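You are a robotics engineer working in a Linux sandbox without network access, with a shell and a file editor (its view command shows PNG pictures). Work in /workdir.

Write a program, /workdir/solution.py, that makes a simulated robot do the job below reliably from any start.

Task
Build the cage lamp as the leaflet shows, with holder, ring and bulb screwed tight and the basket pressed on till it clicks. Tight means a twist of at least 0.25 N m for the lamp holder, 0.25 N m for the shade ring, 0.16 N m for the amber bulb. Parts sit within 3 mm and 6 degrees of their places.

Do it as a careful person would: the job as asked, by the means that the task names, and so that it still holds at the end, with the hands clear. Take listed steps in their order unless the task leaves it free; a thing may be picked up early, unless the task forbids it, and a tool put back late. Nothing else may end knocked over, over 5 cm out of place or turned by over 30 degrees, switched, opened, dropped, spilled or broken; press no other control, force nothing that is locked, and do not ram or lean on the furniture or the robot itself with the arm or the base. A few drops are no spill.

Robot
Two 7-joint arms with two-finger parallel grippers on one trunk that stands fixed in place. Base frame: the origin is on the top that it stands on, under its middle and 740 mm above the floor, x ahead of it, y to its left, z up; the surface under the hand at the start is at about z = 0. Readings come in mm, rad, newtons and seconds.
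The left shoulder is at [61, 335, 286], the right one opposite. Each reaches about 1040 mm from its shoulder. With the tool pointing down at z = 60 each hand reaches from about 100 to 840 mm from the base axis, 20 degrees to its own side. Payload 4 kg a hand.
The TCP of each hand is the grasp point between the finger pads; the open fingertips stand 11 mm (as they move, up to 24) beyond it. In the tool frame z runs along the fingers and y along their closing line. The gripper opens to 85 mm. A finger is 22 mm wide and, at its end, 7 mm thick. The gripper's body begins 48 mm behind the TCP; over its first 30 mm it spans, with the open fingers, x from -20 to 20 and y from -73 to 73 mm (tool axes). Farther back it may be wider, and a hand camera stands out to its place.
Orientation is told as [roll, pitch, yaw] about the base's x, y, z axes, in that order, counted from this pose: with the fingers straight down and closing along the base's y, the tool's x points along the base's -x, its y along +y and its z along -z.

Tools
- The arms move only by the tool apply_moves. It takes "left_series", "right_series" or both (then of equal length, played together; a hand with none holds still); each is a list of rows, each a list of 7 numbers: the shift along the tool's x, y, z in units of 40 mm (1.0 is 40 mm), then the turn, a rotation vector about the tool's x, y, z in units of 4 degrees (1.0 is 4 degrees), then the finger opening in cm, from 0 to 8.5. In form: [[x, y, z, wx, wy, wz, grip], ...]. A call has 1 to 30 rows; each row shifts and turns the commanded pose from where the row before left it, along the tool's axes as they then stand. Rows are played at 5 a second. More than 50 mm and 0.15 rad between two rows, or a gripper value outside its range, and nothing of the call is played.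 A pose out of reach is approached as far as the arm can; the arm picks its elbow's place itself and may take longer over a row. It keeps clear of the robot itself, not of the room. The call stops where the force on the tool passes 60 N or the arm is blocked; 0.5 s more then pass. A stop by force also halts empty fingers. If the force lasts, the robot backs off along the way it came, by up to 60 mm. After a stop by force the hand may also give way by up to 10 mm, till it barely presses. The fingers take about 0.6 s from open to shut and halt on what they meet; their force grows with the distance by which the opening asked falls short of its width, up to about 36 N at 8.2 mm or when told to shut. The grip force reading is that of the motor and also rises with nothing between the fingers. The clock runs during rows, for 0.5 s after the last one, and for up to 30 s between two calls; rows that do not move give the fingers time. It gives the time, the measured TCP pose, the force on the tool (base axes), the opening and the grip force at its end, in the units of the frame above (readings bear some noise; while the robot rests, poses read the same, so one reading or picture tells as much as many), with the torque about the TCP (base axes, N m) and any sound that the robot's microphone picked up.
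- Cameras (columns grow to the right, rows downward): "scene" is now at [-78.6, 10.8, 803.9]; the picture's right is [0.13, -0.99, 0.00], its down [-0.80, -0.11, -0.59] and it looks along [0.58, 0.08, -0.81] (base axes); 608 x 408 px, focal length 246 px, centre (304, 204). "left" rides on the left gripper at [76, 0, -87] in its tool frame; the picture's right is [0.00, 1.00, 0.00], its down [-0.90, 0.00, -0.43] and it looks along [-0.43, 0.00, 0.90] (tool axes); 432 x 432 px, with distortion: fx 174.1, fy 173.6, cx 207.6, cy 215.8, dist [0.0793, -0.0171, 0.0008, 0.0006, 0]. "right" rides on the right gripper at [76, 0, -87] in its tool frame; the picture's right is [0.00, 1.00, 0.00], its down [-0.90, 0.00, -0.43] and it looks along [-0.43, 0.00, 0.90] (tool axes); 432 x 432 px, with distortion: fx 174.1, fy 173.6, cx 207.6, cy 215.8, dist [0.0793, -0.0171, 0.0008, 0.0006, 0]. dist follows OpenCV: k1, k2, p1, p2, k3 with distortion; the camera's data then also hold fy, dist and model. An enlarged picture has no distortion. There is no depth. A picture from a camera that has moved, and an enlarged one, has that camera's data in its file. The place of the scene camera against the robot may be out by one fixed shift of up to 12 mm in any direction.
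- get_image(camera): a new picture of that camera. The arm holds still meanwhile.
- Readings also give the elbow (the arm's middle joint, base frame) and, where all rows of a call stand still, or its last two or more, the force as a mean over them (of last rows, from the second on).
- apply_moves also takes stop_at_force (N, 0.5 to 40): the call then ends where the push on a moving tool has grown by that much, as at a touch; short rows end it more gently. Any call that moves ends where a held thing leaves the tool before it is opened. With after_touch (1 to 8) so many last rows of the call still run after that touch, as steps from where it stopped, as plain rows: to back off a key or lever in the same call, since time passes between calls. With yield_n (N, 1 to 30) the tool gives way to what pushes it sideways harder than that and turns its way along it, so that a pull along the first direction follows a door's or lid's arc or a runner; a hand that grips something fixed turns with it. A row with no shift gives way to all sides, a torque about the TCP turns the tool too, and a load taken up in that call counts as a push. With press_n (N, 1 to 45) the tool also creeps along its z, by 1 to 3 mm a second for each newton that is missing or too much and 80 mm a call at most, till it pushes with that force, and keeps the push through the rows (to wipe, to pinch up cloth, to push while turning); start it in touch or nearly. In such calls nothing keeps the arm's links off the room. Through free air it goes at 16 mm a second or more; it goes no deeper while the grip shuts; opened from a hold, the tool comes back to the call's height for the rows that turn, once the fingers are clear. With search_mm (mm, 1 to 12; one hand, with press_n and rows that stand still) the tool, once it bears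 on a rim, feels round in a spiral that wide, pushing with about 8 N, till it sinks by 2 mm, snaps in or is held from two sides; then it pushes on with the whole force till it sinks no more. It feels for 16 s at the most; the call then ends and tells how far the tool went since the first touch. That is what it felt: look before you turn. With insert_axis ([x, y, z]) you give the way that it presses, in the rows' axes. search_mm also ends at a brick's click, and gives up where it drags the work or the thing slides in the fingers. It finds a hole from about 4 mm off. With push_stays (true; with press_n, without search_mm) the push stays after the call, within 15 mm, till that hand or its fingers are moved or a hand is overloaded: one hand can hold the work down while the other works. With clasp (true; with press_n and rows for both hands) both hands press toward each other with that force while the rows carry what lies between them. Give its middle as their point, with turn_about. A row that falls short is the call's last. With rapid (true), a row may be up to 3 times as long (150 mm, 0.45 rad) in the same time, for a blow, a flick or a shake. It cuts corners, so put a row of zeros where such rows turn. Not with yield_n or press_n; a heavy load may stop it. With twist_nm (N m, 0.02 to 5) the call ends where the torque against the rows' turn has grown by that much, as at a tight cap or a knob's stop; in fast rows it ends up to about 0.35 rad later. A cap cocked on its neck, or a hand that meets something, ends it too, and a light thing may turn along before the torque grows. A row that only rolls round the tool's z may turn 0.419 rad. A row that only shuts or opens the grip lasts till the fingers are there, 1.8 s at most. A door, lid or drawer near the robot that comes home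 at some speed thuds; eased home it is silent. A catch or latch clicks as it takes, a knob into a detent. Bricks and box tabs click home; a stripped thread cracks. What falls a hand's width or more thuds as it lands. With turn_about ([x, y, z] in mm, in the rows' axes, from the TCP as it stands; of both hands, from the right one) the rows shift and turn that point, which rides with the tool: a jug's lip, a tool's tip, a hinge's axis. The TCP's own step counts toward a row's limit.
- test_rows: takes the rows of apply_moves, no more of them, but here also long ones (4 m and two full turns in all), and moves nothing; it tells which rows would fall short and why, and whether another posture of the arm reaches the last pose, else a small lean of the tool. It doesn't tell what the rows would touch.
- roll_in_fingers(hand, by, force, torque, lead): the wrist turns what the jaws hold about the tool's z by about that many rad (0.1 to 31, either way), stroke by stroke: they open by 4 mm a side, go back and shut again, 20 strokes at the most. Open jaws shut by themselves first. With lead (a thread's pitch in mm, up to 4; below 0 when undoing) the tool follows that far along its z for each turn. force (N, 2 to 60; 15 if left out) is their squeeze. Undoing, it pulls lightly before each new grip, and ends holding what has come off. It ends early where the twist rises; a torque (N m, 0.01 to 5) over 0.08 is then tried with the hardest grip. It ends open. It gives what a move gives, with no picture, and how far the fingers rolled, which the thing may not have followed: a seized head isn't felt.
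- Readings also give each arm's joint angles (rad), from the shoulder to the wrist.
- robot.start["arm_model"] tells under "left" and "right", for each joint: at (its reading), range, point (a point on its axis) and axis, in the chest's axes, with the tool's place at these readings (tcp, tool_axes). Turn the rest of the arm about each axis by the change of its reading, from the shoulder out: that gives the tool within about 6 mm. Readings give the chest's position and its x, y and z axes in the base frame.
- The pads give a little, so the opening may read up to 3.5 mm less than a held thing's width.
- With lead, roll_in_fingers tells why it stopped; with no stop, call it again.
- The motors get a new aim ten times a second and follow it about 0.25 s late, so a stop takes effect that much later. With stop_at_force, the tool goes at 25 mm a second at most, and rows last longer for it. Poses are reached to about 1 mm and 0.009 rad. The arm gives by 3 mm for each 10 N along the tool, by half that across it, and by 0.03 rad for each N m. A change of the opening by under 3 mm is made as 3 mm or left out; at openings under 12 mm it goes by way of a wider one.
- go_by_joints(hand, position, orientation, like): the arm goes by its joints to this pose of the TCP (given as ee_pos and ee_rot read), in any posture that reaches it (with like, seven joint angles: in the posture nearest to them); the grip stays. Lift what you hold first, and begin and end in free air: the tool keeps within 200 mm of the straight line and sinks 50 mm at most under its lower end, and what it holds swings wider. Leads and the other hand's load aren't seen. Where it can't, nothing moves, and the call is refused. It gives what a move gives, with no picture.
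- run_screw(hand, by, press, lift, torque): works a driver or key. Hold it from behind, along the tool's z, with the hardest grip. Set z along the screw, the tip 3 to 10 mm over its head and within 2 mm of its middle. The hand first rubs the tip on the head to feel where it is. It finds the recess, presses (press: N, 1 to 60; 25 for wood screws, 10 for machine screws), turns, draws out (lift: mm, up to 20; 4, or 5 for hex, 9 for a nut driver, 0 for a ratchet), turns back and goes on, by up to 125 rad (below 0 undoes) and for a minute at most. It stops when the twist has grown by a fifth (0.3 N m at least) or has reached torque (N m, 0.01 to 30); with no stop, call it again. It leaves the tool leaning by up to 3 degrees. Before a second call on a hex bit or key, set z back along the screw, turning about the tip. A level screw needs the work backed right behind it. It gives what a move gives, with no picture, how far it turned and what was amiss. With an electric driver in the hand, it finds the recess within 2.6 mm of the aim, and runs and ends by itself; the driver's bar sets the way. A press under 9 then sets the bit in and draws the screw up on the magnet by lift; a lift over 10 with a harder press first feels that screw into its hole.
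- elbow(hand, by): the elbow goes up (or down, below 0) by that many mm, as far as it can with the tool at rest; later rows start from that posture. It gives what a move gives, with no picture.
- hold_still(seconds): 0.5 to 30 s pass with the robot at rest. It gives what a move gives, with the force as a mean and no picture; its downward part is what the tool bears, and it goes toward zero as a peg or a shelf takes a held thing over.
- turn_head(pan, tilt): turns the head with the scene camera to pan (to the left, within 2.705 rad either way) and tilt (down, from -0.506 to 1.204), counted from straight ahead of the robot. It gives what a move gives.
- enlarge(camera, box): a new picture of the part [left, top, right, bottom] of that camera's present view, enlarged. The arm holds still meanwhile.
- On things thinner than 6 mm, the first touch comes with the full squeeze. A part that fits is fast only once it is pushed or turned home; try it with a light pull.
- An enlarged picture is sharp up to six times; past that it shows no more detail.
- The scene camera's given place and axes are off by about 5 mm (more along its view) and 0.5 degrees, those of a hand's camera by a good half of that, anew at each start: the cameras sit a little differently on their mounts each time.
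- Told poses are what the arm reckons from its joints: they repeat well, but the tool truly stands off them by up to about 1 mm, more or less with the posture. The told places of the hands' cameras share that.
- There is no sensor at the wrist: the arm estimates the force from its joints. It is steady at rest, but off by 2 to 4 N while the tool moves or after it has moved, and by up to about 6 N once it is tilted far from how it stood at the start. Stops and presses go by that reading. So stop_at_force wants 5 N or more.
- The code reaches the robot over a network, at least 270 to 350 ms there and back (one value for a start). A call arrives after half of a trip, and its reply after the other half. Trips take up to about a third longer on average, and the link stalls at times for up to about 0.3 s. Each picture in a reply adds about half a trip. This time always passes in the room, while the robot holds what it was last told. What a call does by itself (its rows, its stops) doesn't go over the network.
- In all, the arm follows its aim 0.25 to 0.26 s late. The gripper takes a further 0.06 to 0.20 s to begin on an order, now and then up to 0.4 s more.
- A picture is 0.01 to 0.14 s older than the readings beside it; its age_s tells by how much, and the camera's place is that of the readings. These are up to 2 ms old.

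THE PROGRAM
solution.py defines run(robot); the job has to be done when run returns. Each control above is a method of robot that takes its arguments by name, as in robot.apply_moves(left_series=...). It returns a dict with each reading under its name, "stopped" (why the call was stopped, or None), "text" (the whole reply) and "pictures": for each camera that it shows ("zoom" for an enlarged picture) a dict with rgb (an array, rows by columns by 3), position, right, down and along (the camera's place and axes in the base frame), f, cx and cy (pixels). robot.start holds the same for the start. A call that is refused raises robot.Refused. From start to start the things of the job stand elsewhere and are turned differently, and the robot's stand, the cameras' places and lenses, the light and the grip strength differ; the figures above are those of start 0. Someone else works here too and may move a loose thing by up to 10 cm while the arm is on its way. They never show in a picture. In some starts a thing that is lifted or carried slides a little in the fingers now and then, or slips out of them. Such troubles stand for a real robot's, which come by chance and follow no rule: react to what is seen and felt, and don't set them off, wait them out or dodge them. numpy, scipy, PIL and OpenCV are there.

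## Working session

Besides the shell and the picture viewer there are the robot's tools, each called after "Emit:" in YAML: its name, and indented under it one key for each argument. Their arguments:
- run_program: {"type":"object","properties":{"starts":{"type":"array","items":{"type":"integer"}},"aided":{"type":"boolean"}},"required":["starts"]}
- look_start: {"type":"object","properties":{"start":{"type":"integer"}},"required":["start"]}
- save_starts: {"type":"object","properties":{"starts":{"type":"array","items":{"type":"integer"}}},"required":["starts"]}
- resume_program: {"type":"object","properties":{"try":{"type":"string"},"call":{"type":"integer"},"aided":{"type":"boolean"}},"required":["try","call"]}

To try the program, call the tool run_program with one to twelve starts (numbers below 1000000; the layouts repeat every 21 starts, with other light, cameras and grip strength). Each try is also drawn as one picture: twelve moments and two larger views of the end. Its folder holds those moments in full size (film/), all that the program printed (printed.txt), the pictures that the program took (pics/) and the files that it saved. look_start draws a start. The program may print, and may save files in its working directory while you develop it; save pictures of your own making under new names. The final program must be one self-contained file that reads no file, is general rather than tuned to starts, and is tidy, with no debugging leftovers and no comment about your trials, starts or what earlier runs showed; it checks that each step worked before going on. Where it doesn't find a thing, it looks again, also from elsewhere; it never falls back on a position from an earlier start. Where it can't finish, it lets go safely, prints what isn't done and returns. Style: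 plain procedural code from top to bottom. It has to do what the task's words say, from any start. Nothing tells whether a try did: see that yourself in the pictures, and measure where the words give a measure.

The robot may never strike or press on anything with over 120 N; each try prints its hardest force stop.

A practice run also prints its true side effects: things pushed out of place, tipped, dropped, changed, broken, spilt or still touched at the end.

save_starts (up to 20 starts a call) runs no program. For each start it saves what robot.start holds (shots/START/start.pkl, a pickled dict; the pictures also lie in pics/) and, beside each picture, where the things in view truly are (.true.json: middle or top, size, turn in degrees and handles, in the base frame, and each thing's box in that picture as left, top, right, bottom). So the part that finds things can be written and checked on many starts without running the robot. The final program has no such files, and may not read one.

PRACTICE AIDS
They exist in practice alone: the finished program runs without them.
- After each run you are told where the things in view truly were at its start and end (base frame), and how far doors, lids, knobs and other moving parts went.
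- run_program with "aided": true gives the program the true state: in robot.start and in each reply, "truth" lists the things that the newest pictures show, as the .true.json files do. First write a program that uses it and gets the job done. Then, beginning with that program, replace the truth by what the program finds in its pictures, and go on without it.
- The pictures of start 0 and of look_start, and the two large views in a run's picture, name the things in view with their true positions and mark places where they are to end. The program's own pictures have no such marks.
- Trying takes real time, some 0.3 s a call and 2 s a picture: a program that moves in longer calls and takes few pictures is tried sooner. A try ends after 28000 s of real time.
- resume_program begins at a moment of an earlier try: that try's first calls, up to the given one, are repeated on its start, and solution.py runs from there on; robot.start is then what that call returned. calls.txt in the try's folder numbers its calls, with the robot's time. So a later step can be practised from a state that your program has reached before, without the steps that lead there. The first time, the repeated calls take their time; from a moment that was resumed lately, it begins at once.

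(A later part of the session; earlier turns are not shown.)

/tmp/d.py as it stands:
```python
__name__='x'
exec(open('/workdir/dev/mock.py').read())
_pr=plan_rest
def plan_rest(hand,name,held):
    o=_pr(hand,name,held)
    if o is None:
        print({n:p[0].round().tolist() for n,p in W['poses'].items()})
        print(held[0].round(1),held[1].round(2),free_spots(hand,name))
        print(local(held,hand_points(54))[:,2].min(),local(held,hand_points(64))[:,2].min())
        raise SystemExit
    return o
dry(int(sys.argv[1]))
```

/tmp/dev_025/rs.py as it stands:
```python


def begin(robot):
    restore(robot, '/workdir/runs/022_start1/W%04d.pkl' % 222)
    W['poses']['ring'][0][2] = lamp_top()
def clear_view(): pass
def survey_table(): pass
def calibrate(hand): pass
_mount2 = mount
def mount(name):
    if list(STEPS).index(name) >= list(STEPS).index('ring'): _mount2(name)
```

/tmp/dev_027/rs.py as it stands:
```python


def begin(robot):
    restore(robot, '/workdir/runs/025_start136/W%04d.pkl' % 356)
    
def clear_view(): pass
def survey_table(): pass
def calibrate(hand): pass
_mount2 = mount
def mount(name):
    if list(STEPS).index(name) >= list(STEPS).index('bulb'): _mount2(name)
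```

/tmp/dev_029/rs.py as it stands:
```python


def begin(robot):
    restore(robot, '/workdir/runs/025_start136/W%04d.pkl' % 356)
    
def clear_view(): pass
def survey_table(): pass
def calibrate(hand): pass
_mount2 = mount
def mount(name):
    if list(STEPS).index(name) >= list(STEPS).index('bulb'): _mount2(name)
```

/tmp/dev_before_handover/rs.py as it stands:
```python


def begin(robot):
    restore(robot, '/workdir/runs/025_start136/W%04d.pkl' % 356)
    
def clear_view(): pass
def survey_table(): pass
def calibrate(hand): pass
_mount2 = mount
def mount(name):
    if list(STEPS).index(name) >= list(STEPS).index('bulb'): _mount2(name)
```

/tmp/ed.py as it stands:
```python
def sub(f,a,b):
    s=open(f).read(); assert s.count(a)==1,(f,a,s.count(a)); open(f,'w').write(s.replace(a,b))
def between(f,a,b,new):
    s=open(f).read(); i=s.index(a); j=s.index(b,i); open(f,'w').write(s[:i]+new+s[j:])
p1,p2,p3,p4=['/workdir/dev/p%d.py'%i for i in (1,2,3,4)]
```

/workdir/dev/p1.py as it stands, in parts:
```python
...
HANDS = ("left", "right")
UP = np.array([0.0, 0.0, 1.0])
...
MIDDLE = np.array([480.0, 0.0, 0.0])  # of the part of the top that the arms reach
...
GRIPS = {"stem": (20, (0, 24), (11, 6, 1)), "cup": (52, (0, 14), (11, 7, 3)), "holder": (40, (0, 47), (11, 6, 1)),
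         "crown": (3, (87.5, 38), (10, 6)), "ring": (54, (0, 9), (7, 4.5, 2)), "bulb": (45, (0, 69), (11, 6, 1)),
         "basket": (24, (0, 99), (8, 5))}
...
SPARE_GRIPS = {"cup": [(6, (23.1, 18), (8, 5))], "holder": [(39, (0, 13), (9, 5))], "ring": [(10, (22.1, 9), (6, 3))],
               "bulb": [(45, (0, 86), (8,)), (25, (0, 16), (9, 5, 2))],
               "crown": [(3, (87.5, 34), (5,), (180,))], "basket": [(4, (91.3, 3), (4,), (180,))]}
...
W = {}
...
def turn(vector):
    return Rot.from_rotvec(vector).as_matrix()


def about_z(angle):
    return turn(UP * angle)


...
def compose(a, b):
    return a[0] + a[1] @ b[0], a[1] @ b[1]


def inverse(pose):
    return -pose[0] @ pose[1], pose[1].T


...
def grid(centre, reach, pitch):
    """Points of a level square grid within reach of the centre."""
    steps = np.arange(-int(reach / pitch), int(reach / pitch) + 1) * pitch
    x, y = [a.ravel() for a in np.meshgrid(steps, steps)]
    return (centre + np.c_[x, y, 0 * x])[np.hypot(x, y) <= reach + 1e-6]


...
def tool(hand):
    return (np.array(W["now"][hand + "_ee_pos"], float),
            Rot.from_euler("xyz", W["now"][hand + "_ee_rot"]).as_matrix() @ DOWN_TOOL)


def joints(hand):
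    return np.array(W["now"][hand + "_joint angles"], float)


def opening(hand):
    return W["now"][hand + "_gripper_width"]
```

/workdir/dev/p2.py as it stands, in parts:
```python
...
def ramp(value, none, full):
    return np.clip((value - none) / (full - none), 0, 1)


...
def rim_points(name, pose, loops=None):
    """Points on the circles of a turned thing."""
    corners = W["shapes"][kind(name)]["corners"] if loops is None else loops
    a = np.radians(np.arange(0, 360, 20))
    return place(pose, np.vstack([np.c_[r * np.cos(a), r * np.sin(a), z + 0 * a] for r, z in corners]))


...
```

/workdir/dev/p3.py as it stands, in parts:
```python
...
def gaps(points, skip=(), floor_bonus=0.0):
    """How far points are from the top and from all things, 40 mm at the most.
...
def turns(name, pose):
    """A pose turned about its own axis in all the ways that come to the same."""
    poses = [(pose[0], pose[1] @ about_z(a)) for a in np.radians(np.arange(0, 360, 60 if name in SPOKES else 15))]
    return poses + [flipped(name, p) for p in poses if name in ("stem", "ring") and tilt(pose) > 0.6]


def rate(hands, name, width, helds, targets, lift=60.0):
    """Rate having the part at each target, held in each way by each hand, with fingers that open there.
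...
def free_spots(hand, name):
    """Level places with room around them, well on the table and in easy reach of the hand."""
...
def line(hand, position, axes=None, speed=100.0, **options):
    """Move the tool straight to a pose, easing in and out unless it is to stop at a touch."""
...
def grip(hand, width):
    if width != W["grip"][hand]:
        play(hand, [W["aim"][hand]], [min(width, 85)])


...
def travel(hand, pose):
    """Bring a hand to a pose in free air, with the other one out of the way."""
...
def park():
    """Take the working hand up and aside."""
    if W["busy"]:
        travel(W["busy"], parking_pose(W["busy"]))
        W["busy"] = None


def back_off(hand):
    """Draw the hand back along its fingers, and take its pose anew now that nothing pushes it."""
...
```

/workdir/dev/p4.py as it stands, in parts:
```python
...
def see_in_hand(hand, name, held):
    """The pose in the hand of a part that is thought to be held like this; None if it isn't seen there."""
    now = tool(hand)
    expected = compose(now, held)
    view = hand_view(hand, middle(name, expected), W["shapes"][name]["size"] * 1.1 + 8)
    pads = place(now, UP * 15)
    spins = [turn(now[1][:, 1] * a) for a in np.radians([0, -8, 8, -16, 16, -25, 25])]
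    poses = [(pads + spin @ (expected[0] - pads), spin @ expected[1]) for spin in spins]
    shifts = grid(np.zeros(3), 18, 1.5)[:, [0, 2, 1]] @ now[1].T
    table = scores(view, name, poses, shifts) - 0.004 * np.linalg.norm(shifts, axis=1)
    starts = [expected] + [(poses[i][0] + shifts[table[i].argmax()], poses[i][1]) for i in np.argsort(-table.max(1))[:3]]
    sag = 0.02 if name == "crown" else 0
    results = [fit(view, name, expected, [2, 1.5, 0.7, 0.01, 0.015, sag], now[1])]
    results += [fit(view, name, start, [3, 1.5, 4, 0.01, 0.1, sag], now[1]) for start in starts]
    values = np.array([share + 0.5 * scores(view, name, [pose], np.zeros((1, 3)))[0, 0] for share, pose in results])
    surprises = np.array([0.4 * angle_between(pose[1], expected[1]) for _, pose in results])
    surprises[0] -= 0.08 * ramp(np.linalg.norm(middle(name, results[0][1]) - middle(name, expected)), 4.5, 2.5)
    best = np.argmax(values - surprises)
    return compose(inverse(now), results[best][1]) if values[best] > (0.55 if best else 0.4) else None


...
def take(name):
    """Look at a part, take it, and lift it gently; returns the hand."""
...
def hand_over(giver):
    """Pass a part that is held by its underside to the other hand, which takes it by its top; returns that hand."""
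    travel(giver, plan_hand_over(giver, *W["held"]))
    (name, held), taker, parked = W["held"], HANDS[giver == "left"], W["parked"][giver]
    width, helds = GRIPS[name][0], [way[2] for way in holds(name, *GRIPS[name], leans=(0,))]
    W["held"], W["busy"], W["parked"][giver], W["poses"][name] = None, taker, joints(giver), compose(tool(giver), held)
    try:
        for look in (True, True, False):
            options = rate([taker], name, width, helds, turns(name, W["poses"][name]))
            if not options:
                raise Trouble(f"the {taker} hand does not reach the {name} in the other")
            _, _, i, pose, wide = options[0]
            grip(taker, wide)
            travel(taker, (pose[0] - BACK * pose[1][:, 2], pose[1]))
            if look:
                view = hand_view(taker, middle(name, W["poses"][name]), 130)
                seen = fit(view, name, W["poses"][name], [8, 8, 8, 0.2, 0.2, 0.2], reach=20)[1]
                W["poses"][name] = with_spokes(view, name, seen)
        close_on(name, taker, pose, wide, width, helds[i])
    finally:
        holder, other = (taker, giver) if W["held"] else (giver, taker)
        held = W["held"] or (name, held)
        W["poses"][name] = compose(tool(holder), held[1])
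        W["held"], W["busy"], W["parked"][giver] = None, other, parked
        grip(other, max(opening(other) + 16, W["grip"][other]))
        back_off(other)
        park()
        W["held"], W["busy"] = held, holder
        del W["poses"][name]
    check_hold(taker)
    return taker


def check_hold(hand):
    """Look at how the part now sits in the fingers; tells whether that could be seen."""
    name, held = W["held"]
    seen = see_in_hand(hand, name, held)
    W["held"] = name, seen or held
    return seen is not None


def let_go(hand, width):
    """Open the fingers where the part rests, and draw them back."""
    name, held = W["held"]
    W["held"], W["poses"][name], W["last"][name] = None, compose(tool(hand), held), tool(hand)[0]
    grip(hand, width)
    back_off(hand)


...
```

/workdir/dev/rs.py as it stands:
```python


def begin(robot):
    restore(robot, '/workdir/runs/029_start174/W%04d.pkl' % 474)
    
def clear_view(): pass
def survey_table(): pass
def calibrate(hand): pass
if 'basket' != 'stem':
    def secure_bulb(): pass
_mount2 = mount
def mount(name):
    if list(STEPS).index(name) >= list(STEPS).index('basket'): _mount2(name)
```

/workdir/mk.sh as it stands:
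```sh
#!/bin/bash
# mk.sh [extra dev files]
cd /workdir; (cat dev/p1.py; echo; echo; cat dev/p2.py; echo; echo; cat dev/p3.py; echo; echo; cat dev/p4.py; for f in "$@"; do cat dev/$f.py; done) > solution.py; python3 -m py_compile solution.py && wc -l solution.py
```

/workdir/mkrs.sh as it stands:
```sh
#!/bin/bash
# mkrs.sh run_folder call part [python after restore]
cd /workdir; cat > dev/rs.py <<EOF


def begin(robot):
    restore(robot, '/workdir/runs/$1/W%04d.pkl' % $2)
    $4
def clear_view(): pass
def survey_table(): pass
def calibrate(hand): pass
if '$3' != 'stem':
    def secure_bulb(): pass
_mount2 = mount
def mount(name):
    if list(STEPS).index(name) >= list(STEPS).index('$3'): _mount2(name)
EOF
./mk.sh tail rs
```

```bash
cd /workdir; ./mkrs.sh 029_start174 236 crown >/dev/null; cat >> dev/rs.py <<'EOF'
def secure_bulb():
    global holds, plan_hand_over, turn
    h = take('crown')
    _h, _p, _t, _g = holds, plan_hand_over, turn, GRIPS['crown']
    def holds(name, *a, **k): return _h(name, *SPARE_GRIPS['crown'][0])
    def plan_hand_over(giver, name, held):
        taker, helds = HANDS[giver == "left"], [way[2] for way in holds(name)]
        axes = turn([-np.pi / 2 if taker == "right" else np.pi / 2, 0, 0])
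        axes = axes @ about_z(0 if (axes @ inverse(held)[0])[2] > 0 else np.pi)
        for height in (230, 310, 400):
            targets = [(spot, axes) for spot in grid(MIDDLE + height * UP, 240, 80)]
            targets = [target for target in targets if gaps(rim_points(name, target)).min() > 35]
            for _, _, _, pose, _ in rate([giver], name, W["width"], [held], targets):
                if len(rate([taker], name, GRIPS[name][0], helds, turns(name, compose(pose, held)))) > 6:
                    return pose
    h = hand_over(h)
    holds, plan_hand_over = _h, _p
    spot = free_spots(h, 'crown')[0]
    o = rate([h], 'crown', 3, [W['held'][1]], turns('crown', (spot + 55 * UP, turn([np.pi, 0, 0]))))
    travel(h, (o[0][3][0] + 60 * UP, o[0][3][1])); line(h, o[0][3][0], speed=30); let_go(h, 25)
    park()
    W['poses']['crown'] = (spot * [1, 1, 0], np.eye(3))
_mount3 = mount
def mount(name):
    if name in ('crown',): _mount3(name)
EOF
./mk.sh tail rs
```

```text
1861 solution.py
```

Emit:
resume_program:
  try: "029_start174"
  call: 236
  aided: true

```text
start 174: the program ran to its end; ended at 662 s after 86 calls; force stops 0; side effects: none; picture: runs/031_start174/film.png
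truly, at the start (base frame, mm): lamp base middle [492.0, 22.0, 45.0], turned 93.0 degrees; brass stem middle [576.0, -82.0, 10.0], turned -1.0 degrees; holder cup middle [660.0, -257.0, 21.0], turned 30.0 degrees; cage crown middle [473.0, -297.0, 30.0], turned 95.0 degrees; lamp holder middle [617.0, -342.0, 38.0], turned -11.0 degrees; shade ring middle [680.0, 164.0, 11.0], turned -41.0 degrees; amber bulb middle [654.0, 271.0, 32.0], turned 160.0 degrees; cage basket middle [459.0, 349.0, 61.0], turned -31.0 degrees; lamp stem board middle [511.0, -228.0, 11.0], turned 90.0 degrees; lamp bulb board middle [515.0, 282.0, 14.0], turned 78.0 degrees; cage lamp leaflet middle [197.0, -47.0, 133.0], turned 93.0 degrees
truly, at the end (base frame, mm): lamp base middle [492.0, 23.0, 45.0], turned 93.0 degrees; brass stem middle [493.0, 22.0, 60.0], turned 106.0 degrees; holder cup middle [493.0, 23.0, 89.0], turned 76.0 degrees; cage crown middle [491.0, 22.0, 133.0], turned -23.0 degrees; lamp holder middle [492.0, 23.0, 111.0], turned -17.0 degrees; shade ring middle [680.0, 164.0, 11.0], turned -41.0 degrees; amber bulb middle [654.0, 271.0, 32.0], turned 160.0 degrees; cage basket middle [459.0, 349.0, 61.0], turned -31.0 degrees
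The lamp is built.
```

```bash
cd /workdir; d=$(ls -d runs/* | tail -1); grep -E "^(!!|=|~|> hand_over|> mount|Trace|  File)|stopped" $d/log.txt | grep -v "= measure" | cut -c1-230 | head -70
```

```text
= plan_take crown  right [392.6, -254.2, 61.1] z[0.0, 0.0, -1.0] w23/3 lean0
= locate right crown R001_locate True o[472.9, -296.8, 9.0] m[472.9, -296.8, 30.5] t0.0 h35 TRUE crown [473.0, -297.0, 30.0] y95.0 t0
= plan_take crown  right [385.7, -304.4, 65.6] z[0.0, 0.0, -1.0] w23/3 lean0
= locate right crown R002_locate True o[472.5, -296.5, 10.0] m[472.6, -296.6, 31.5] t0.3 h-24 TRUE crown [473.0, -297.0, 30.0] y95.0 t0
= plan_take crown  right [385.6, -305.5, 66.7] z[-0.0, 0.0, -1.0] w23/3 lean0
= see_in_hand right crown R003_see_in_hand was [-0.2, -87.7, 56.3] now [-0.2, -88.0, 56.1] d0.1 world o[472.8, -296.5, 10.2] m[472.9, -296.6, 31.6] t0.2 h-84 TRUE crown [473.0, -297.0, 30.0] y95.0 t0
~ moved cage crown [473.0, -297.0, 30.0] 95.0 -> [472.0, -297.0, 49.0] 95.0 t 1
~ moved cage crown [472.0, -297.0, 49.0] 95.0 -> [472.0, -297.0, 89.0] 95.0 t 1
= see_in_hand right crown R004_see_in_hand was [-0.2, -88.0, 56.1] now [0.3, -86.4, 57.5] d1.1 world o[471.4, -297.2, 69.0] m[471.8, -297.1, 90.5] t1.3 h-84 TRUE crown [472.0, -297.0, 89.0] y95.0 t1
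> hand_over right call 251
~ moved cage crown [472.0, -297.0, 89.0] 95.0 -> [471.0, -298.0, 319.0] 95.0 t 1
~ moved cage crown [471.0, -298.0, 319.0] 95.0 -> [376.0, -172.0, 217.0] 53.0 t 48
~ moved cage crown [376.0, -172.0, 217.0] 53.0 -> [410.0, -101.0, 271.0] 0.0 t 89
~ moved cage crown [410.0, -101.0, 271.0] 0.0 -> [400.0, -101.0, 230.0] 0.0 t 89
= see_in_hand left crown R005_see_in_hand was [-0.3, -87.4, -14.9] now [-0.4, -87.8, -14.7] d0.1 world o[400.3, -81.6, 229.0] m[400.4, -103.0, 229.5] t88.6 h178 TRUE crown [400.0, -102.0, 229.0] y0.0 t89
= see_in_hand left crown R006_see_in_hand was [-0.4, -87.8, -14.7] now [0.2, -87.5, -14.5] d0.2 world o[401.0, -82.0, 228.1] m[401.2, -103.4, 228.7] t88.5 h178 TRUE crown [401.0, -102.0, 229.0] y0.0 t89
~ moved cage crown [400.0, -101.0, 230.0] 0.0 -> [406.0, -102.0, 262.0] 0.0 t 88
~ moved cage crown [406.0, -102.0, 262.0] 0.0 -> [400.0, -175.0, 216.0] -163.0 t 119
~ moved cage crown [400.0, -175.0, 216.0] -163.0 -> [455.0, -219.0, 299.0] 120.0 t 177
~ moved cage crown [455.0, -219.0, 299.0] 120.0 -> [450.0, -219.0, 94.0] 116.0 t 177
~ moved cage crown [450.0, -219.0, 94.0] 116.0 -> [450.0, -220.0, 35.0] 117.0 t 178
> mount crown call 278
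= plan_take crown  right [525.8, -263.8, 56.6] z[0.0, 0.0, -1.0] w23/3 lean0
= locate right crown R007_locate True o[450.1, -219.1, 53.4] m[450.1, -219.1, 32.0] t179.9 h57 TRUE crown [450.0, -220.0, 32.0] y116.0 t180
= plan_take crown  None
= plan_take crown  right [523.2, -267.2, 39.2] z[0.0, -0.0, -1.0] w23/3 lean180
= see_in_hand right crown R008_see_in_hand was [0.2, -86.8, -14.4] now [0.4, -86.8, -14.5] d0.1 world o[450.2, -218.9, 53.5] m[450.2, -219.0, 32.1] t179.8 h-123 TRUE crown [450.0, -220.0, 32.0] y116.0 t180
= see_in_hand right crown R009_see_in_hand was [0.4, -86.8, -14.5] now [1.2, -88.0, -12.9] d0.9 world o[450.1, -217.8, 112.6] m[450.4, -218.1, 91.1] t178.8 h-123 TRUE crown [450.0, -219.0, 90.0] y116.0 t179
> hand_over right call 290
!! 292 go_by_joints REFUSED the robot refused a call (it found no way there; nothing moved)
= see_in_hand left crown R010_see_in_hand was [-0.1, 88.0, 55.9] now [0.1, 87.2, 54.9] d0.4 world o[401.6, 160.6, 150.9] m[401.4, 182.1, 150.7] t90.6 h-179 TRUE crown [401.0, 181.0, 150.0] y-179.0 t91
= see_in_hand left crown R011_see_in_hand was [0.1, 87.2, 54.9] now [0.3, 87.4, 54.7] d0.4 world o[401.7, 161.1, 150.1] m[401.4, 182.5, 150.0] t90.4 h-179 TRUE crown [401.0, 182.0, 150.0] y-179.0 t90
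= see_in_hand left crown R012_see_in_hand was [0.3, 87.4, 54.7] now [0.8, 86.8, 55.0] d0.9 world o[492.7, 24.0, 164.7] m[492.5, 23.7, 186.2] t1.0 h-23 TRUE crown [492.0, 24.0, 184.0] y-23.0 t1
= locate_lamp left R013_locate_lamp o[492.1, 22.2, -0.0] m[492.1, 22.2, 80.1] t0.0 h-86 TRUE lamp [492.0, 23.0, 45.0] y93.0 t0
  316 t654 apply l 9 [525.3, 103.5, 166.2] [0.9, -0.2, 157.7] F [2.2, 2.0, -0.5] Mz 0.0 w 3.7 25.0  E [295.0, 254.0, 627.0] stopped in row 9 (left hand): the force on the tool changed by as much {'stopped in row 9 (left hand)': "t
= put_on 23.0 underside 112.6
= locate_lamp left  o[491.6, 22.2, -0.0] m[491.6, 22.2, 80.1] t0.0 h-87 TRUE lamp [492.0, 23.0, 45.0] y93.0 t0
= see_on_lamp left crown 111.5 R014_see_on_lamp True 0.72 o[491.0, 21.6, 113.4] m[491.2, 21.6, 134.9] t0.4 h-87 TRUE crown [491.0, 22.0, 133.0] y-23.0 t0 TRUE lamp [492.0, 23.0, 45.0] y93.0 t0
```

```bash
cd /workdir; export OMP_NUM_THREADS=1 OPENBLAS_NUM_THREADS=1; cat /tmp/sv.py; awk 'length>120{print FILENAME": "FNR": "length}' dev/p?.py; python3 -m pyflakes --version 2>&1 | head -1
```

```text
exec(open('/workdir/dev/rep.py').read())
for p in sorted(glob.glob('/workdir/runs/%s/R001_survey_table.pkl'%sys.argv[2]))[int(sys.argv[1])::2]:
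    R=load(p); t0=time.time(); survey_table()
    out=[]
    for n,pose in W['poses'].items():
        if n in NAMES and NAMES[n] in R['truth']:
            t=T(R,n); d=np.linalg.norm((middle(n,pose)-C(R,n))[:2])
            out.append('%s:%.0f'%(n,d)+(' h%.0f'%((np.degrees(heading(pose))-t['yaw']+90)%180-90) if n not in STEPS else ''))
    print(p.split('/')[3],' '.join(out),[n for n in NAMES if n not in W['poses']],'%.0fs'%(time.time()-t0),flush=True)
dev/p1.py: 28: 121
dev/p2.py: 52: 122
dev/p2.py: 346: 122
dev/p2.py: 367: 122
dev/p3.py: 288: 122
dev/p4.py: 20: 121
dev/p4.py: 191: 121
python3.13: No module named pyflakes
```

```bash
cd /workdir; export OMP_NUM_THREADS=1 OPENBLAS_NUM_THREADS=1; (python3 /tmp/sv.py 0 '02[79]_*' & python3 /tmp/sv.py 1 '02[79]_*'; wait) | cut -c1-220; for x in "1 28" "2 52" "2 346" "2 367" "3 288" "4 20" "4 191"; do set -- $x; sed -n "$2p" dev/p$1.py; done
```

```text
027_start148 lamp:3 h-0 leaflet:1 h-0 stem board:4 h-0 bulb board:5 h-0 crown:4 basket:8 holder:1 bulb:3 ring:7 cup:2 stem:4 [] 27s
027_start149 lamp:9 h0 leaflet:8 h0 stem board:12 h-0 bulb board:8 h0 crown:7 basket:9 holder:12 bulb:10 ring:10 cup:13 stem:8 [] 29s
027_start150 lamp:7 h-0 leaflet:5 h0 stem board:9 h-1 bulb board:8 h0 crown:11 basket:8 holder:14 bulb:9 ring:9 cup:7 stem:10 [] 26s
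027_start155 lamp:4 h-1 leaflet:9 h0 stem board:10 h1 bulb board:3 h0 crown:4 basket:4 holder:10 bulb:4 ring:4 cup:10 stem:4 [] 26s
027_start157 lamp:8 h0 leaflet:6 h0 stem board:7 h0 crown:11 basket:15 holder:13 bulb:22 ring:16 cup:14 stem:14 [] 24s
027_start161 lamp:7 h-0 leaflet:5 h0 stem board:8 h0 bulb board:12 h0 crown:2 basket:5 holder:8 bulb:6 ring:6 cup:13 stem:5 [] 24s
027_start162 lamp:19 h1 stem board:21 h-0 bulb board:19 h0 crown:26 basket:19 holder:33 bulb:28 ring:21 cup:10 stem:27 [] 26s
027_start163 lamp:7 h-1 leaflet:16 h1 stem board:10 h-0 bulb board:7 h1 crown:18 basket:8 holder:22 bulb:10 ring:11 cup:18 stem:14 [] 26s
027_start164 lamp:12 h0 leaflet:6 h1 stem board:12 h1 bulb board:11 h1 crown:12 basket:9 holder:13 bulb:12 ring:11 cup:18 stem:23 [] 26s
027_start165 lamp:15 h1 leaflet:13 h1 stem board:23 h1 bulb board:13 h1 crown:26 basket:14 holder:32 bulb:15 ring:20 cup:31 stem:35 [] 25s
027_start167 lamp:6 h0 leaflet:4 h1 stem board:10 h0 bulb board:8 h1 crown:9 basket:5 holder:8 bulb:7 ring:5 cup:10 stem:8 [] 27s
027_start166 lamp:7 h1 leaflet:4 h1 stem board:5 h1 bulb board:6 h1 crown:8 basket:9 holder:12 bulb:10 ring:15 cup:11 stem:8 [] 27s
029_start172 lamp:7 h-1 leaflet:6 h-1 stem board:11 h-1 bulb board:5 h-1 crown:5 basket:6 holder:6 bulb:3 ring:2 cup:12 stem:12 [] 25s
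029_start173 lamp:1 h-0 leaflet:2 h1 stem board:3 h1 crown:5 basket:4 holder:7 bulb:2 ring:6 cup:3 stem:3 [] 25s
029_start174 lamp:5 h-1 leaflet:8 h-2 stem board:7 h-0 bulb board:2 h0 crown:5 basket:11 holder:4 bulb:6 ring:7 cup:10 stem:16 [] 24s
029_start175 lamp:10 h0 leaflet:12 h-1 stem board:11 h1 crown:12 basket:15 holder:16 bulb:19 ring:11 cup:15 stem:11 [] 25s
029_start177 lamp:17 h-1 leaflet:9 h-0 stem board:17 h0 crown:11 basket:13 holder:10 bulb:18 ring:19 cup:22 stem:14 [] 24s
029_start178 lamp:13 h-0 leaflet:15 h0 stem board:12 h0 crown:16 basket:20 holder:15 bulb:22 ring:18 cup:17 stem:15 [] 24s
029_start180 lamp:1 h1 leaflet:3 h1 stem board:1 h0 crown:6 basket:5 holder:8 bulb:2 ring:7 cup:7 stem:6 [] 22s
029_start179 lamp:14 h-0 leaflet:13 h-0 stem board:9 h-1 bulb board:18 h-0 crown:9 basket:18 holder:17 bulb:19 ring:19 cup:16 stem:14 [] 23s
029_start182 lamp:11 h0 leaflet:9 h0 stem board:15 h0 bulb board:9 h0 crown:21 basket:12 holder:37 bulb:13 ring:14 cup:5 stem:19 [] 22s
029_start181 lamp:18 h-0 leaflet:14 h-0 stem board:20 h0 bulb board:21 h0 crown:12 basket:18 holder:8 bulb:22 ring:17 cup:26 stem:26 [] 22s
029_start183 lamp:8 h1 leaflet:7 h0 stem board:7 h1 bulb board:10 h0 crown:12 basket:13 holder:15 bulb:15 ring:11 cup:8 stem:13 [] 19s
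029_start187 lamp:7 h0 leaflet:4 h-0 stem board:5 h0 bulb board:10 h0 crown:11 basket:11 holder:11 bulb:14 ring:6 cup:13 stem:13 [] 22s
    "holder": [(WHITE, [(5, 0), (17.5, 0), (19.5, 2), (19.5, 27.2), (27.6, 27.2), (27.6, 29.3), (19.2, 29.3), (20.2, 32),
        black = np.maximum(ramp(light, -0.1, -0.5) * ramp(warm, 0, -0.1), ramp(light, -0.6, -1.1) * ramp(warm, 0.4, 0.25))
        steps = np.random.default_rng(0).normal(size=(count, 6)) * np.minimum(spread, 0.2 * span / (slopes.std(0) + 1e-6))
    """The lightness at points of a thing as they are turned about its axis by each whole degree, and where it is seen."""
    routes += [[*route[:1], np.r_[W["parked"][hand][:6], (start[6] + goal[6]) / 2], *route[1:]] for route in routes[3::3]]
    """The likeliest place of a thing in a wide picture as (match, pose), leaving out those where it proved not to be."""
    starts = [expected] + [(poses[i][0] + shifts[table[i].argmax()], poses[i][1]) for i in np.argsort(-table.max(1))[:3]]
```

```bash
cd /workdir; cat > /tmp/e4.py <<'EOF'
exec(open('/tmp/ed.py').read())
sub(p1,'''(27.6, 29.3), (19.2, 29.3), (20.2, 32),
                        (20.2, 54.2), (18.5, 58.3), (15, 58.3), (13.8, 56), (13.8, 34.6), (0, 34.6), (0, 10), (5, 10)]),''','''(27.6, 29.3), (19.2, 29.3),
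                        (20.2, 32), (20.2, 54.2), (18.5, 58.3), (15, 58.3), (13.8, 56), (13.8, 34.6), (0, 34.6),
                        (0, 10), (5, 10)]),''')
sub(p2,'''ramp(warm, 0, -0.1), ramp(light, -0.6, -1.1)''','''ramp(warm, 0, -0.1),
                           ramp(light, -0.6, -1.1)''')
sub(p2,'''        steps = np.random.default_rng(0).normal(size=(count, 6)) * np.minimum(spread, 0.2 * span / (slopes.std(0) + 1e-6))
''','''        scatter = np.minimum(spread, 0.2 * span / (slopes.std(0) + 1e-6))
        steps = np.random.default_rng(0).normal(size=(count, 6)) * scatter
''')
sub(p2,'''"""The lightness at points of a thing as they are turned about its axis by each whole degree, and where it is seen."""''','''"""The lightness at points of a thing, turned about its axis by each whole degree, and where it is seen."""''')
sub(p3,'''    routes += [[*route[:1], np.r_[W["parked"][hand][:6], (start[6] + goal[6]) / 2], *route[1:]] for route in routes[3::3]]
''','''    aside = np.r_[W["parked"][hand][:6], (start[6] + goal[6]) / 2]
    routes += [[route[0], aside, *route[1:]] for route in routes[3::3]]
''')
sub(p4,'''"""The likeliest place of a thing in a wide picture as (match, pose), leaving out those where it proved not to be."""''','''"""The likeliest place of a thing in a wide picture as (match, pose), but none where it proved not to be."""''')
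sub(p4,'''    starts = [expected] + [(poses[i][0] + shifts[table[i].argmax()], poses[i][1]) for i in np.argsort(-table.max(1))[:3]]
''','''    starts = [(poses[i][0] + shifts[table[i].argmax()], poses[i][1]) for i in np.argsort(-table.max(1))[:3]]
''')
sub(p4,'''sag], now[1]) for start in starts]''','''sag], now[1]) for start in [expected] + starts]''')
between(p4,'''    finally:
        holder, other''','''    check_hold(taker)''','''    finally:
        keeper, other = (taker, giver) if W["held"] else (giver, taker)
        kept = W["held"] or (name, held)
        W["held"], W["busy"], W["parked"][giver] = None, other, parked
        W["poses"][name] = compose(tool(keeper), kept[1])
        grip(other, max(opening(other) + 16, W["grip"][other]))
        back_off(other)
        park()
        W["held"], W["busy"] = kept, keeper
        del W["poses"][name]
''')
sub(p4,'''    W["held"], W["busy"], W["parked"][giver], W["poses"][name] = None, taker, joints(giver), compose(tool(giver), held)
''','''    W["held"], W["busy"], W["parked"][giver] = None, taker, joints(giver)
    W["poses"][name] = compose(tool(giver), held)
''')
EOF
python3 /tmp/e4.py; awk 'length>120{print FILENAME": "FNR": "length}' dev/p?.py; ./mk.sh tail; rm -rf /tmp/dev_032; cp -r dev /tmp/dev_032
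```

```text
1828 solution.py
```

Emit:
run_program:
  starts: [189,190,191,193,195,196,198,200,202,204,206,209]
  aided: true

```text
start 189: the program ran to its end; ended at 933 s after 478 calls; force stops 0; side effects: none; picture: runs/032_start189/film.png
truly, at the start (base frame, mm): lamp base middle [460.0, 22.0, 45.0], turned -64.0 degrees; brass stem middle [647.0, -128.0, 27.0], turned 69.0 degrees; holder cup middle [630.0, -211.0, 21.0], turned 99.0 degrees; cage crown middle [461.0, -259.0, 30.0], turned 84.0 degrees; lamp holder middle [644.0, -328.0, 38.0], turned 93.0 degrees; shade ring middle [635.0, 251.0, 16.0], turned 116.0 degrees; amber bulb middle [622.0, 317.0, 32.0], turned -95.0 degrees; cage basket middle [450.0, 303.0, 61.0], turned -32.0 degrees; lamp stem board middle [498.0, -242.0, 11.0], turned 93.0 degrees; cage lamp leaflet middle [188.0, 27.0, 133.0], turned 93.0 degrees; lamp bulb board middle [512.0, 330.0, 14.0], turned 89.0 degrees
truly, at the end (base frame, mm): lamp base middle [462.0, 22.0, 45.0], turned -65.0 degrees; brass stem middle [462.0, 22.0, 60.0], turned 106.0 degrees; holder cup middle [461.0, 22.0, 89.0], turned 151.0 degrees; cage crown middle [463.0, 23.0, 133.0], turned 110.0 degrees; lamp holder middle [462.0, 22.0, 111.0], turned 104.0 degrees; shade ring middle [462.0, 22.0, 121.0], turned 52.0 degrees; amber bulb middle [462.0, 22.0, 168.0], turned -39.0 degrees; cage basket middle [463.0, 23.0, 200.0], turned -70.0 degrees
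The lamp is built.

start 190: the program ran to its end; ended at 920 s after 482 calls; force stops 0; side effects: none; picture: runs/032_start190/film.png
truly, at the start (base frame, mm): lamp base middle [538.0, 14.0, 45.0], turned -20.0 degrees; brass stem middle [515.0, -123.0, 27.0], turned -49.0 degrees; holder cup middle [601.0, -215.0, 21.0], turned 105.0 degrees; cage crown middle [440.0, -265.0, 30.0], turned -163.0 degrees; lamp holder middle [575.0, -391.0, 27.0], turned 159.0 degrees; shade ring middle [569.0, 209.0, 16.0], turned -103.0 degrees; amber bulb middle [596.0, 344.0, 29.0], turned -165.0 degrees; cage basket middle [431.0, 319.0, 61.0], turned 89.0 degrees; lamp bulb board middle [486.0, 318.0, 14.0], turned 89.0 degrees; lamp stem board middle [510.0, -230.0, 11.0], turned 90.0 degrees; cage lamp leaflet middle [190.0, 3.0, 133.0], turned 91.0 degrees
truly, at the end (base frame, mm): lamp base middle [541.0, 15.0, 45.0], turned -22.0 degrees; brass stem middle [542.0, 14.0, 60.0], turned -57.0 degrees; holder cup middle [541.0, 14.0, 89.0], turned 141.0 degrees; cage crown middle [541.0, 15.0, 133.0], turned -143.0 degrees; lamp holder middle [541.0, 15.0, 111.0], turned -177.0 degrees; shade ring middle [541.0, 15.0, 121.0], turned -154.0 degrees; amber bulb middle [541.0, 15.0, 168.0], turned 60.0 degrees; cage basket middle [541.0, 15.0, 200.0], turned 37.0 degrees
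The lamp is built.

start 191: the program ran to its end; ended at 939 s after 496 calls; force stops 0; side effects: none; picture: runs/032_start191/film.png
truly, at the start (base frame, mm): lamp base middle [473.0, 7.0, 45.0], turned 76.0 degrees; brass stem middle [597.0, -123.0, 27.0], turned 58.0 degrees; holder cup middle [625.0, -220.0, 21.0], turned 90.0 degrees; cage crown middle [461.0, -329.0, 30.0], turned -1.0 degrees; lamp holder middle [652.0, -411.0, 27.0], turned 158.0 degrees; shade ring middle [664.0, 376.0, 12.0], turned 171.0 degrees; amber bulb middle [608.0, 289.0, 32.0], turned -6.0 degrees; cage basket middle [423.0, 381.0, 60.0], turned 167.0 degrees; lamp bulb board middle [491.0, 281.0, 14.0], turned 82.0 degrees; cage lamp leaflet middle [197.0, 16.0, 133.0], turned 88.0 degrees; lamp stem board middle [510.0, -230.0, 11.0], turned 90.0 degrees
truly, at the end (base frame, mm): lamp base middle [475.0, 7.0, 45.0], turned 76.0 degrees; brass stem middle [475.0, 6.0, 60.0], turned 88.0 degrees; holder cup middle [475.0, 7.0, 89.0], turned 134.0 degrees; cage crown middle [476.0, 7.0, 133.0], turned 74.0 degrees; lamp holder middle [475.0, 7.0, 111.0], turned -103.0 degrees; shade ring middle [475.0, 7.0, 121.0], turned 74.0 degrees; amber bulb middle [475.0, 7.0, 168.0], turned 73.0 degrees; cage basket middle [476.0, 7.0, 200.0], turned 134.0 degrees
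The lamp is built.

start 193: the program ran to its end; ended at 1058 s after 527 calls; force stops 0; side effects: none; picture: runs/032_start193/film.png
truly, at the start (base frame, mm): lamp base middle [512.0, 31.0, 45.0], turned -50.0 degrees; brass stem middle [557.0, -93.0, 10.0], turned -2.0 degrees; holder cup middle [627.0, -216.0, 21.0], turned 166.0 degrees; cage crown middle [462.0, -274.0, 30.0], turned 71.0 degrees; lamp holder middle [652.0, -342.0, 38.0], turned 127.0 degrees; shade ring middle [638.0, 242.0, 16.0], turned -82.0 degrees; amber bulb middle [644.0, 397.0, 32.0], turned 32.0 degrees; cage basket middle [437.0, 370.0, 61.0], turned -20.0 degrees; lamp bulb board middle [492.0, 304.0, 14.0], turned 87.0 degrees; lamp stem board middle [505.0, -241.0, 11.0], turned 87.0 degrees; cage lamp leaflet middle [194.0, 36.0, 133.0], turned 90.0 degrees
truly, at the end (base frame, mm): lamp base middle [514.0, 31.0, 45.0], turned -51.0 degrees; brass stem middle [514.0, 32.0, 60.0], turned -22.0 degrees; holder cup middle [514.0, 31.0, 89.0], turned -157.0 degrees; cage crown middle [514.0, 33.0, 133.0], turned 70.0 degrees; lamp holder middle [514.0, 31.0, 111.0], turned 138.0 degrees; shade ring middle [514.0, 31.0, 121.0], turned -132.0 degrees; amber bulb middle [514.0, 31.0, 168.0], turned -176.0 degrees; cage basket middle [514.0, 33.0, 200.0], turned -50.0 degrees
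The lamp is built.

start 195: the program ran to its end; ended at 1050 s after 532 calls; force stops 0; side effects: none; picture: runs/032_start195/film.png
truly, at the start (base frame, mm): lamp base middle [492.0, 22.0, 45.0], turned 93.0 degrees; brass stem middle [576.0, -82.0, 10.0], turned -1.0 degrees; holder cup middle [660.0, -257.0, 21.0], turned 30.0 degrees; cage crown middle [473.0, -297.0, 30.0], turned 95.0 degrees; lamp holder middle [617.0, -342.0, 38.0], turned -11.0 degrees; shade ring middle [680.0, 164.0, 11.0], turned -41.0 degrees; amber bulb middle [654.0, 271.0, 32.0], turned 160.0 degrees; cage basket middle [459.0, 349.0, 61.0], turned -31.0 degrees; lamp bulb board middle [515.0, 282.0, 14.0], turned 78.0 degrees; lamp stem board middle [511.0, -228.0, 11.0], turned 90.0 degrees; cage lamp leaflet middle [197.0, -47.0, 133.0], turned 93.0 degrees
truly, at the end (base frame, mm): lamp base middle [492.0, 22.0, 45.0], turned 93.0 degrees; brass stem middle [493.0, 22.0, 60.0], turned 123.0 degrees; holder cup middle [492.0, 23.0, 89.0], turned 82.0 degrees; cage crown middle [493.0, 23.0, 133.0], turned 94.0 degrees; lamp holder middle [492.0, 22.0, 111.0], turned -39.0 degrees; shade ring middle [492.0, 22.0, 121.0], turned -113.0 degrees; amber bulb middle [492.0, 22.0, 168.0], turned 12.0 degrees; cage basket middle [493.0, 23.0, 200.0], turned -85.0 degrees
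Trying again, as the holder slipped out of the fingers.
The lamp is built.

start 196: the program ran to its end; ended at 1193 s after 642 calls; force stops 0; side effects: none; picture: runs/032_start196/film.png
truly, at the start (base frame, mm): lamp base middle [472.0, 48.0, 45.0], turned -57.0 degrees; brass stem middle [507.0, -262.0, 10.0], turned 44.0 degrees; holder cup middle [405.0, -259.0, 21.0], turned 42.0 degrees; cage crown middle [320.0, -127.0, 30.0], turned 36.0 degrees; lamp holder middle [356.0, -335.0, 38.0], turned 155.0 degrees; shade ring middle [709.0, 26.0, 13.0], turned -76.0 degrees; amber bulb middle [850.0, 212.0, 32.0], turned 155.0 degrees; cage basket middle [665.0, 202.0, 61.0], turned 127.0 degrees; cage lamp leaflet middle [280.0, 208.0, 133.0], turned 45.0 degrees; lamp stem board middle [320.0, -181.0, 11.0], turned 42.0 degrees; lamp bulb board middle [718.0, 214.0, 14.0], turned 37.0 degrees
truly, at the end (base frame, mm): lamp base middle [472.0, 49.0, 45.0], turned -57.0 degrees; brass stem middle [472.0, 49.0, 60.0], turned -110.0 degrees; holder cup middle [473.0, 49.0, 89.0], turned 24.0 degrees; cage crown middle [472.0, 50.0, 133.0], turned 4.0 degrees; lamp holder middle [472.0, 49.0, 111.0], turned -122.0 degrees; shade ring middle [472.0, 49.0, 121.0], turned -56.0 degrees; amber bulb middle [472.0, 49.0, 168.0], turned -56.0 degrees; cage basket middle [472.0, 50.0, 200.0], turned 124.0 degrees; cage lamp leaflet middle [280.0, 208.0, 133.0], turned 45.0 degrees
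The lamp is built.

start 198: the program ran to its end; ended at 1016 s after 508 calls; force stops 0; side effects: none; picture: runs/032_start198/film.png
truly, at the start (base frame, mm): lamp base middle [490.0, -7.0, 45.0], turned 84.0 degrees; brass stem middle [568.0, -167.0, 27.0], turned -139.0 degrees; holder cup middle [637.0, -126.0, 19.0], turned -106.0 degrees; cage crown middle [445.0, -320.0, 30.0], turned -158.0 degrees; lamp holder middle [635.0, -357.0, 38.0], turned -167.0 degrees; shade ring middle [646.0, 263.0, 16.0], turned -27.0 degrees; amber bulb middle [456.0, 174.0, 22.0], turned -47.0 degrees; cage basket middle [450.0, 378.0, 61.0], turned 95.0 degrees; lamp stem board middle [509.0, -275.0, 11.0], turned 100.0 degrees; cage lamp leaflet middle [203.0, -4.0, 133.0], turned 90.0 degrees; lamp bulb board middle [532.0, 337.0, 14.0], turned 96.0 degrees
truly, at the end (base frame, mm): lamp base middle [491.0, -7.0, 45.0], turned 83.0 degrees; brass stem middle [492.0, -6.0, 60.0], turned -131.0 degrees; holder cup middle [492.0, -6.0, 89.0], turned -107.0 degrees; cage crown middle [491.0, -6.0, 133.0], turned -159.0 degrees; lamp holder middle [491.0, -7.0, 111.0], turned -179.0 degrees; shade ring middle [491.0, -7.0, 121.0], turned -63.0 degrees; amber bulb middle [491.0, -7.0, 168.0], turned -163.0 degrees; cage basket middle [491.0, -6.0, 200.0], turned 22.0 degrees
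Trying again, as the cup slipped out of the fingers.
Trying again, as the ring slipped out of the fingers.
The lamp is built.

start 200: the program ran to its end; ended at 1000 s after 533 calls; force stops 0; side effects: none; picture: runs/032_start200/film.png
truly, at the start (base frame, mm): lamp base middle [474.0, 24.0, 45.0], turned -106.0 degrees; brass stem middle [639.0, -120.0, 27.0], turned 34.0 degrees; holder cup middle [664.0, -212.0, 18.0], turned -50.0 degrees; cage crown middle [442.0, -277.0, 30.0], turned -95.0 degrees; lamp holder middle [625.0, -325.0, 38.0], turned 119.0 degrees; shade ring middle [586.0, 234.0, 16.0], turned 95.0 degrees; amber bulb middle [598.0, 331.0, 32.0], turned 127.0 degrees; cage basket middle [449.0, 291.0, 61.0], turned 93.0 degrees; lamp stem board middle [496.0, -245.0, 11.0], turned 98.0 degrees; cage lamp leaflet middle [186.0, -42.0, 133.0], turned 92.0 degrees; lamp bulb board middle [504.0, 293.0, 14.0], turned 93.0 degrees
truly, at the end (base frame, mm): lamp base middle [472.0, 22.0, 45.0], turned -107.0 degrees; holder cup middle [473.0, 22.0, 89.0], turned -45.0 degrees; cage crown middle [472.0, 22.0, 133.0], turned -47.0 degrees; lamp holder middle [472.0, 22.0, 111.0], turned 107.0 degrees; shade ring middle [472.0, 22.0, 121.0], turned 71.0 degrees; amber bulb middle [472.0, 22.0, 168.0], turned 113.0 degrees; cage basket middle [472.0, 22.0, 200.0], turned 13.0 degrees
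Trying again, as the holder would not go on.
Trying again, as the ring slipped out of the fingers.
The lamp is built.

start 202: the program ran to its end; ended at 1051 s after 537 calls; force stops 0; side effects: none; picture: runs/032_start202/film.png
truly, at the start (base frame, mm): lamp base middle [506.0, 15.0, 45.0], turned 84.0 degrees; brass stem middle [429.0, -80.0, 10.0], turned 177.0 degrees; holder cup middle [670.0, -131.0, 21.0], turned -8.0 degrees; cage crown middle [447.0, -225.0, 30.0], turned 85.0 degrees; lamp holder middle [638.0, -317.0, 38.0], turned -177.0 degrees; shade ring middle [654.0, 197.0, 16.0], turned -75.0 degrees; amber bulb middle [648.0, 337.0, 32.0], turned -172.0 degrees; cage basket middle [457.0, 244.0, 61.0], turned 91.0 degrees; lamp stem board middle [502.0, -230.0, 11.0], turned 85.0 degrees; lamp bulb board middle [508.0, 285.0, 14.0], turned 97.0 degrees; cage lamp leaflet middle [203.0, 31.0, 133.0], turned 91.0 degrees
truly, at the end (base frame, mm): lamp base middle [506.0, 15.0, 45.0], turned 83.0 degrees; brass stem middle [506.0, 15.0, 60.0], turned 113.0 degrees; holder cup middle [506.0, 16.0, 89.0], turned -2.0 degrees; cage crown middle [506.0, 15.0, 133.0], turned 77.0 degrees; lamp holder middle [506.0, 15.0, 111.0], turned 175.0 degrees; shade ring middle [506.0, 15.0, 121.0], turned -129.0 degrees; amber bulb middle [506.0, 15.0, 168.0], turned 141.0 degrees; cage basket middle [506.0, 15.0, 200.0], turned 77.0 degrees
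The lamp is built.

start 204: the program ran to its end; ended at 1038 s after 556 calls; force stops 0; side effects: none; picture: runs/032_start204/film.png
truly, at the start (base frame, mm): lamp base middle [506.0, -57.0, 45.0], turned -10.0 degrees; brass stem middle [629.0, -276.0, 27.0], turned -96.0 degrees; holder cup middle [426.0, -203.0, 19.0], turned -125.0 degrees; cage crown middle [441.0, -407.0, 30.0], turned -156.0 degrees; lamp holder middle [612.0, -445.0, 38.0], turned -23.0 degrees; shade ring middle [490.0, 135.0, 16.0], turned 73.0 degrees; amber bulb middle [678.0, 212.0, 32.0], turned -19.0 degrees; cage basket middle [490.0, 314.0, 61.0], turned 1.0 degrees; lamp bulb board middle [520.0, 202.0, 14.0], turned 88.0 degrees; lamp stem board middle [510.0, -328.0, 11.0], turned 90.0 degrees; cage lamp leaflet middle [188.0, -21.0, 133.0], turned 88.0 degrees
truly, at the end (base frame, mm): lamp base middle [506.0, -56.0, 45.0], turned -10.0 degrees; brass stem middle [506.0, -57.0, 60.0], turned -56.0 degrees; holder cup middle [506.0, -56.0, 89.0], turned -118.0 degrees; cage crown middle [506.0, -55.0, 133.0], turned -131.0 degrees; lamp holder middle [506.0, -56.0, 111.0], turned -26.0 degrees; shade ring middle [506.0, -56.0, 121.0], turned 34.0 degrees; amber bulb middle [506.0, -56.0, 168.0], turned -46.0 degrees; cage basket middle [506.0, -55.0, 200.0], turned 50.0 degrees
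Trying again, as the fingers did not get around the bulb.
The lamp is built.

start 206: the program ran to its end; ended at 1014 s after 523 calls; force stops 0; side effects: none; picture: runs/032_start206/film.png
truly, at the start (base frame, mm): lamp base middle [441.0, -34.0, 45.0], turned 147.0 degrees; brass stem middle [708.0, 20.0, 10.0], turned 151.0 degrees; holder cup middle [640.0, -66.0, 21.0], turned -117.0 degrees; cage crown middle [663.0, -234.0, 30.0], turned 150.0 degrees; lamp holder middle [862.0, -190.0, 29.0], turned 5.0 degrees; shade ring middle [373.0, 293.0, 16.0], turned 49.0 degrees; amber bulb middle [559.0, 135.0, 23.0], turned 123.0 degrees; cage basket middle [245.0, 164.0, 61.0], turned 138.0 degrees; cage lamp leaflet middle [282.0, -210.0, 133.0], turned 133.0 degrees; lamp bulb board middle [286.0, 234.0, 14.0], turned 130.0 degrees; lamp stem board middle [690.0, -186.0, 11.0], turned 150.0 degrees
truly, at the end (base frame, mm): lamp base middle [441.0, -33.0, 45.0], turned 147.0 degrees; brass stem middle [441.0, -34.0, 60.0], turned -64.0 degrees; holder cup middle [441.0, -33.0, 89.0], turned -109.0 degrees; cage crown middle [440.0, -34.0, 133.0], turned -155.0 degrees; lamp holder middle [441.0, -33.0, 111.0], turned -72.0 degrees; shade ring middle [441.0, -33.0, 121.0], turned 26.0 degrees; amber bulb middle [441.0, -33.0, 168.0], turned 46.0 degrees; cage basket middle [440.0, -34.0, 200.0], turned 85.0 degrees; pipe bender lever middle [82.0, -804.0, 379.0], turned to -0.0 degrees (shut 0.0, open 80.0); cage lamp leaflet middle [282.0, -210.0, 133.0], turned 133.0 degrees
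truly, parts that move: pipe bender lever turns from 0 (shut) to 80 (open) degrees: -0 at the start, -0 to -0 on the way, -0 at the end
Trying again, as the fingers did not get around the ring.
The lamp is built.

start 209: the program ran to its end; ended at 995 s after 498 calls; force stops 0; side effects: none; picture: runs/032_start209/film.png
truly, at the start (base frame, mm): lamp base middle [398.0, 32.0, 45.0], turned 135.0 degrees; brass stem middle [378.0, -87.0, 19.0], turned 145.0 degrees; holder cup middle [357.0, -244.0, 21.0], turned 45.0 degrees; cage crown middle [188.0, -158.0, 30.0], turned -133.0 degrees; lamp holder middle [212.0, -380.0, 26.0], turned -43.0 degrees; shade ring middle [503.0, 167.0, 16.0], turned -71.0 degrees; amber bulb middle [619.0, 2.0, 23.0], turned -35.0 degrees; cage basket middle [658.0, 293.0, 61.0], turned 58.0 degrees; lamp bulb board middle [634.0, 189.0, 14.0], turned 43.0 degrees; lamp stem board middle [269.0, -170.0, 11.0], turned 45.0 degrees; cage lamp leaflet middle [292.0, 283.0, 133.0], turned 50.0 degrees
truly, at the end (base frame, mm): lamp base middle [397.0, 35.0, 45.0], turned 134.0 degrees; brass stem middle [397.0, 35.0, 60.0], turned 115.0 degrees; holder cup middle [397.0, 36.0, 89.0], turned 27.0 degrees; cage crown middle [396.0, 35.0, 133.0], turned -171.0 degrees; lamp holder middle [397.0, 35.0, 111.0], turned -146.0 degrees; shade ring middle [397.0, 35.0, 121.0], turned -68.0 degrees; amber bulb middle [397.0, 35.0, 168.0], turned -87.0 degrees; cage basket middle [396.0, 35.0, 200.0], turned 10.0 degrees; cage lamp leaflet middle [292.0, 283.0, 133.0], turned 50.0 degrees
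The lamp is built.
```

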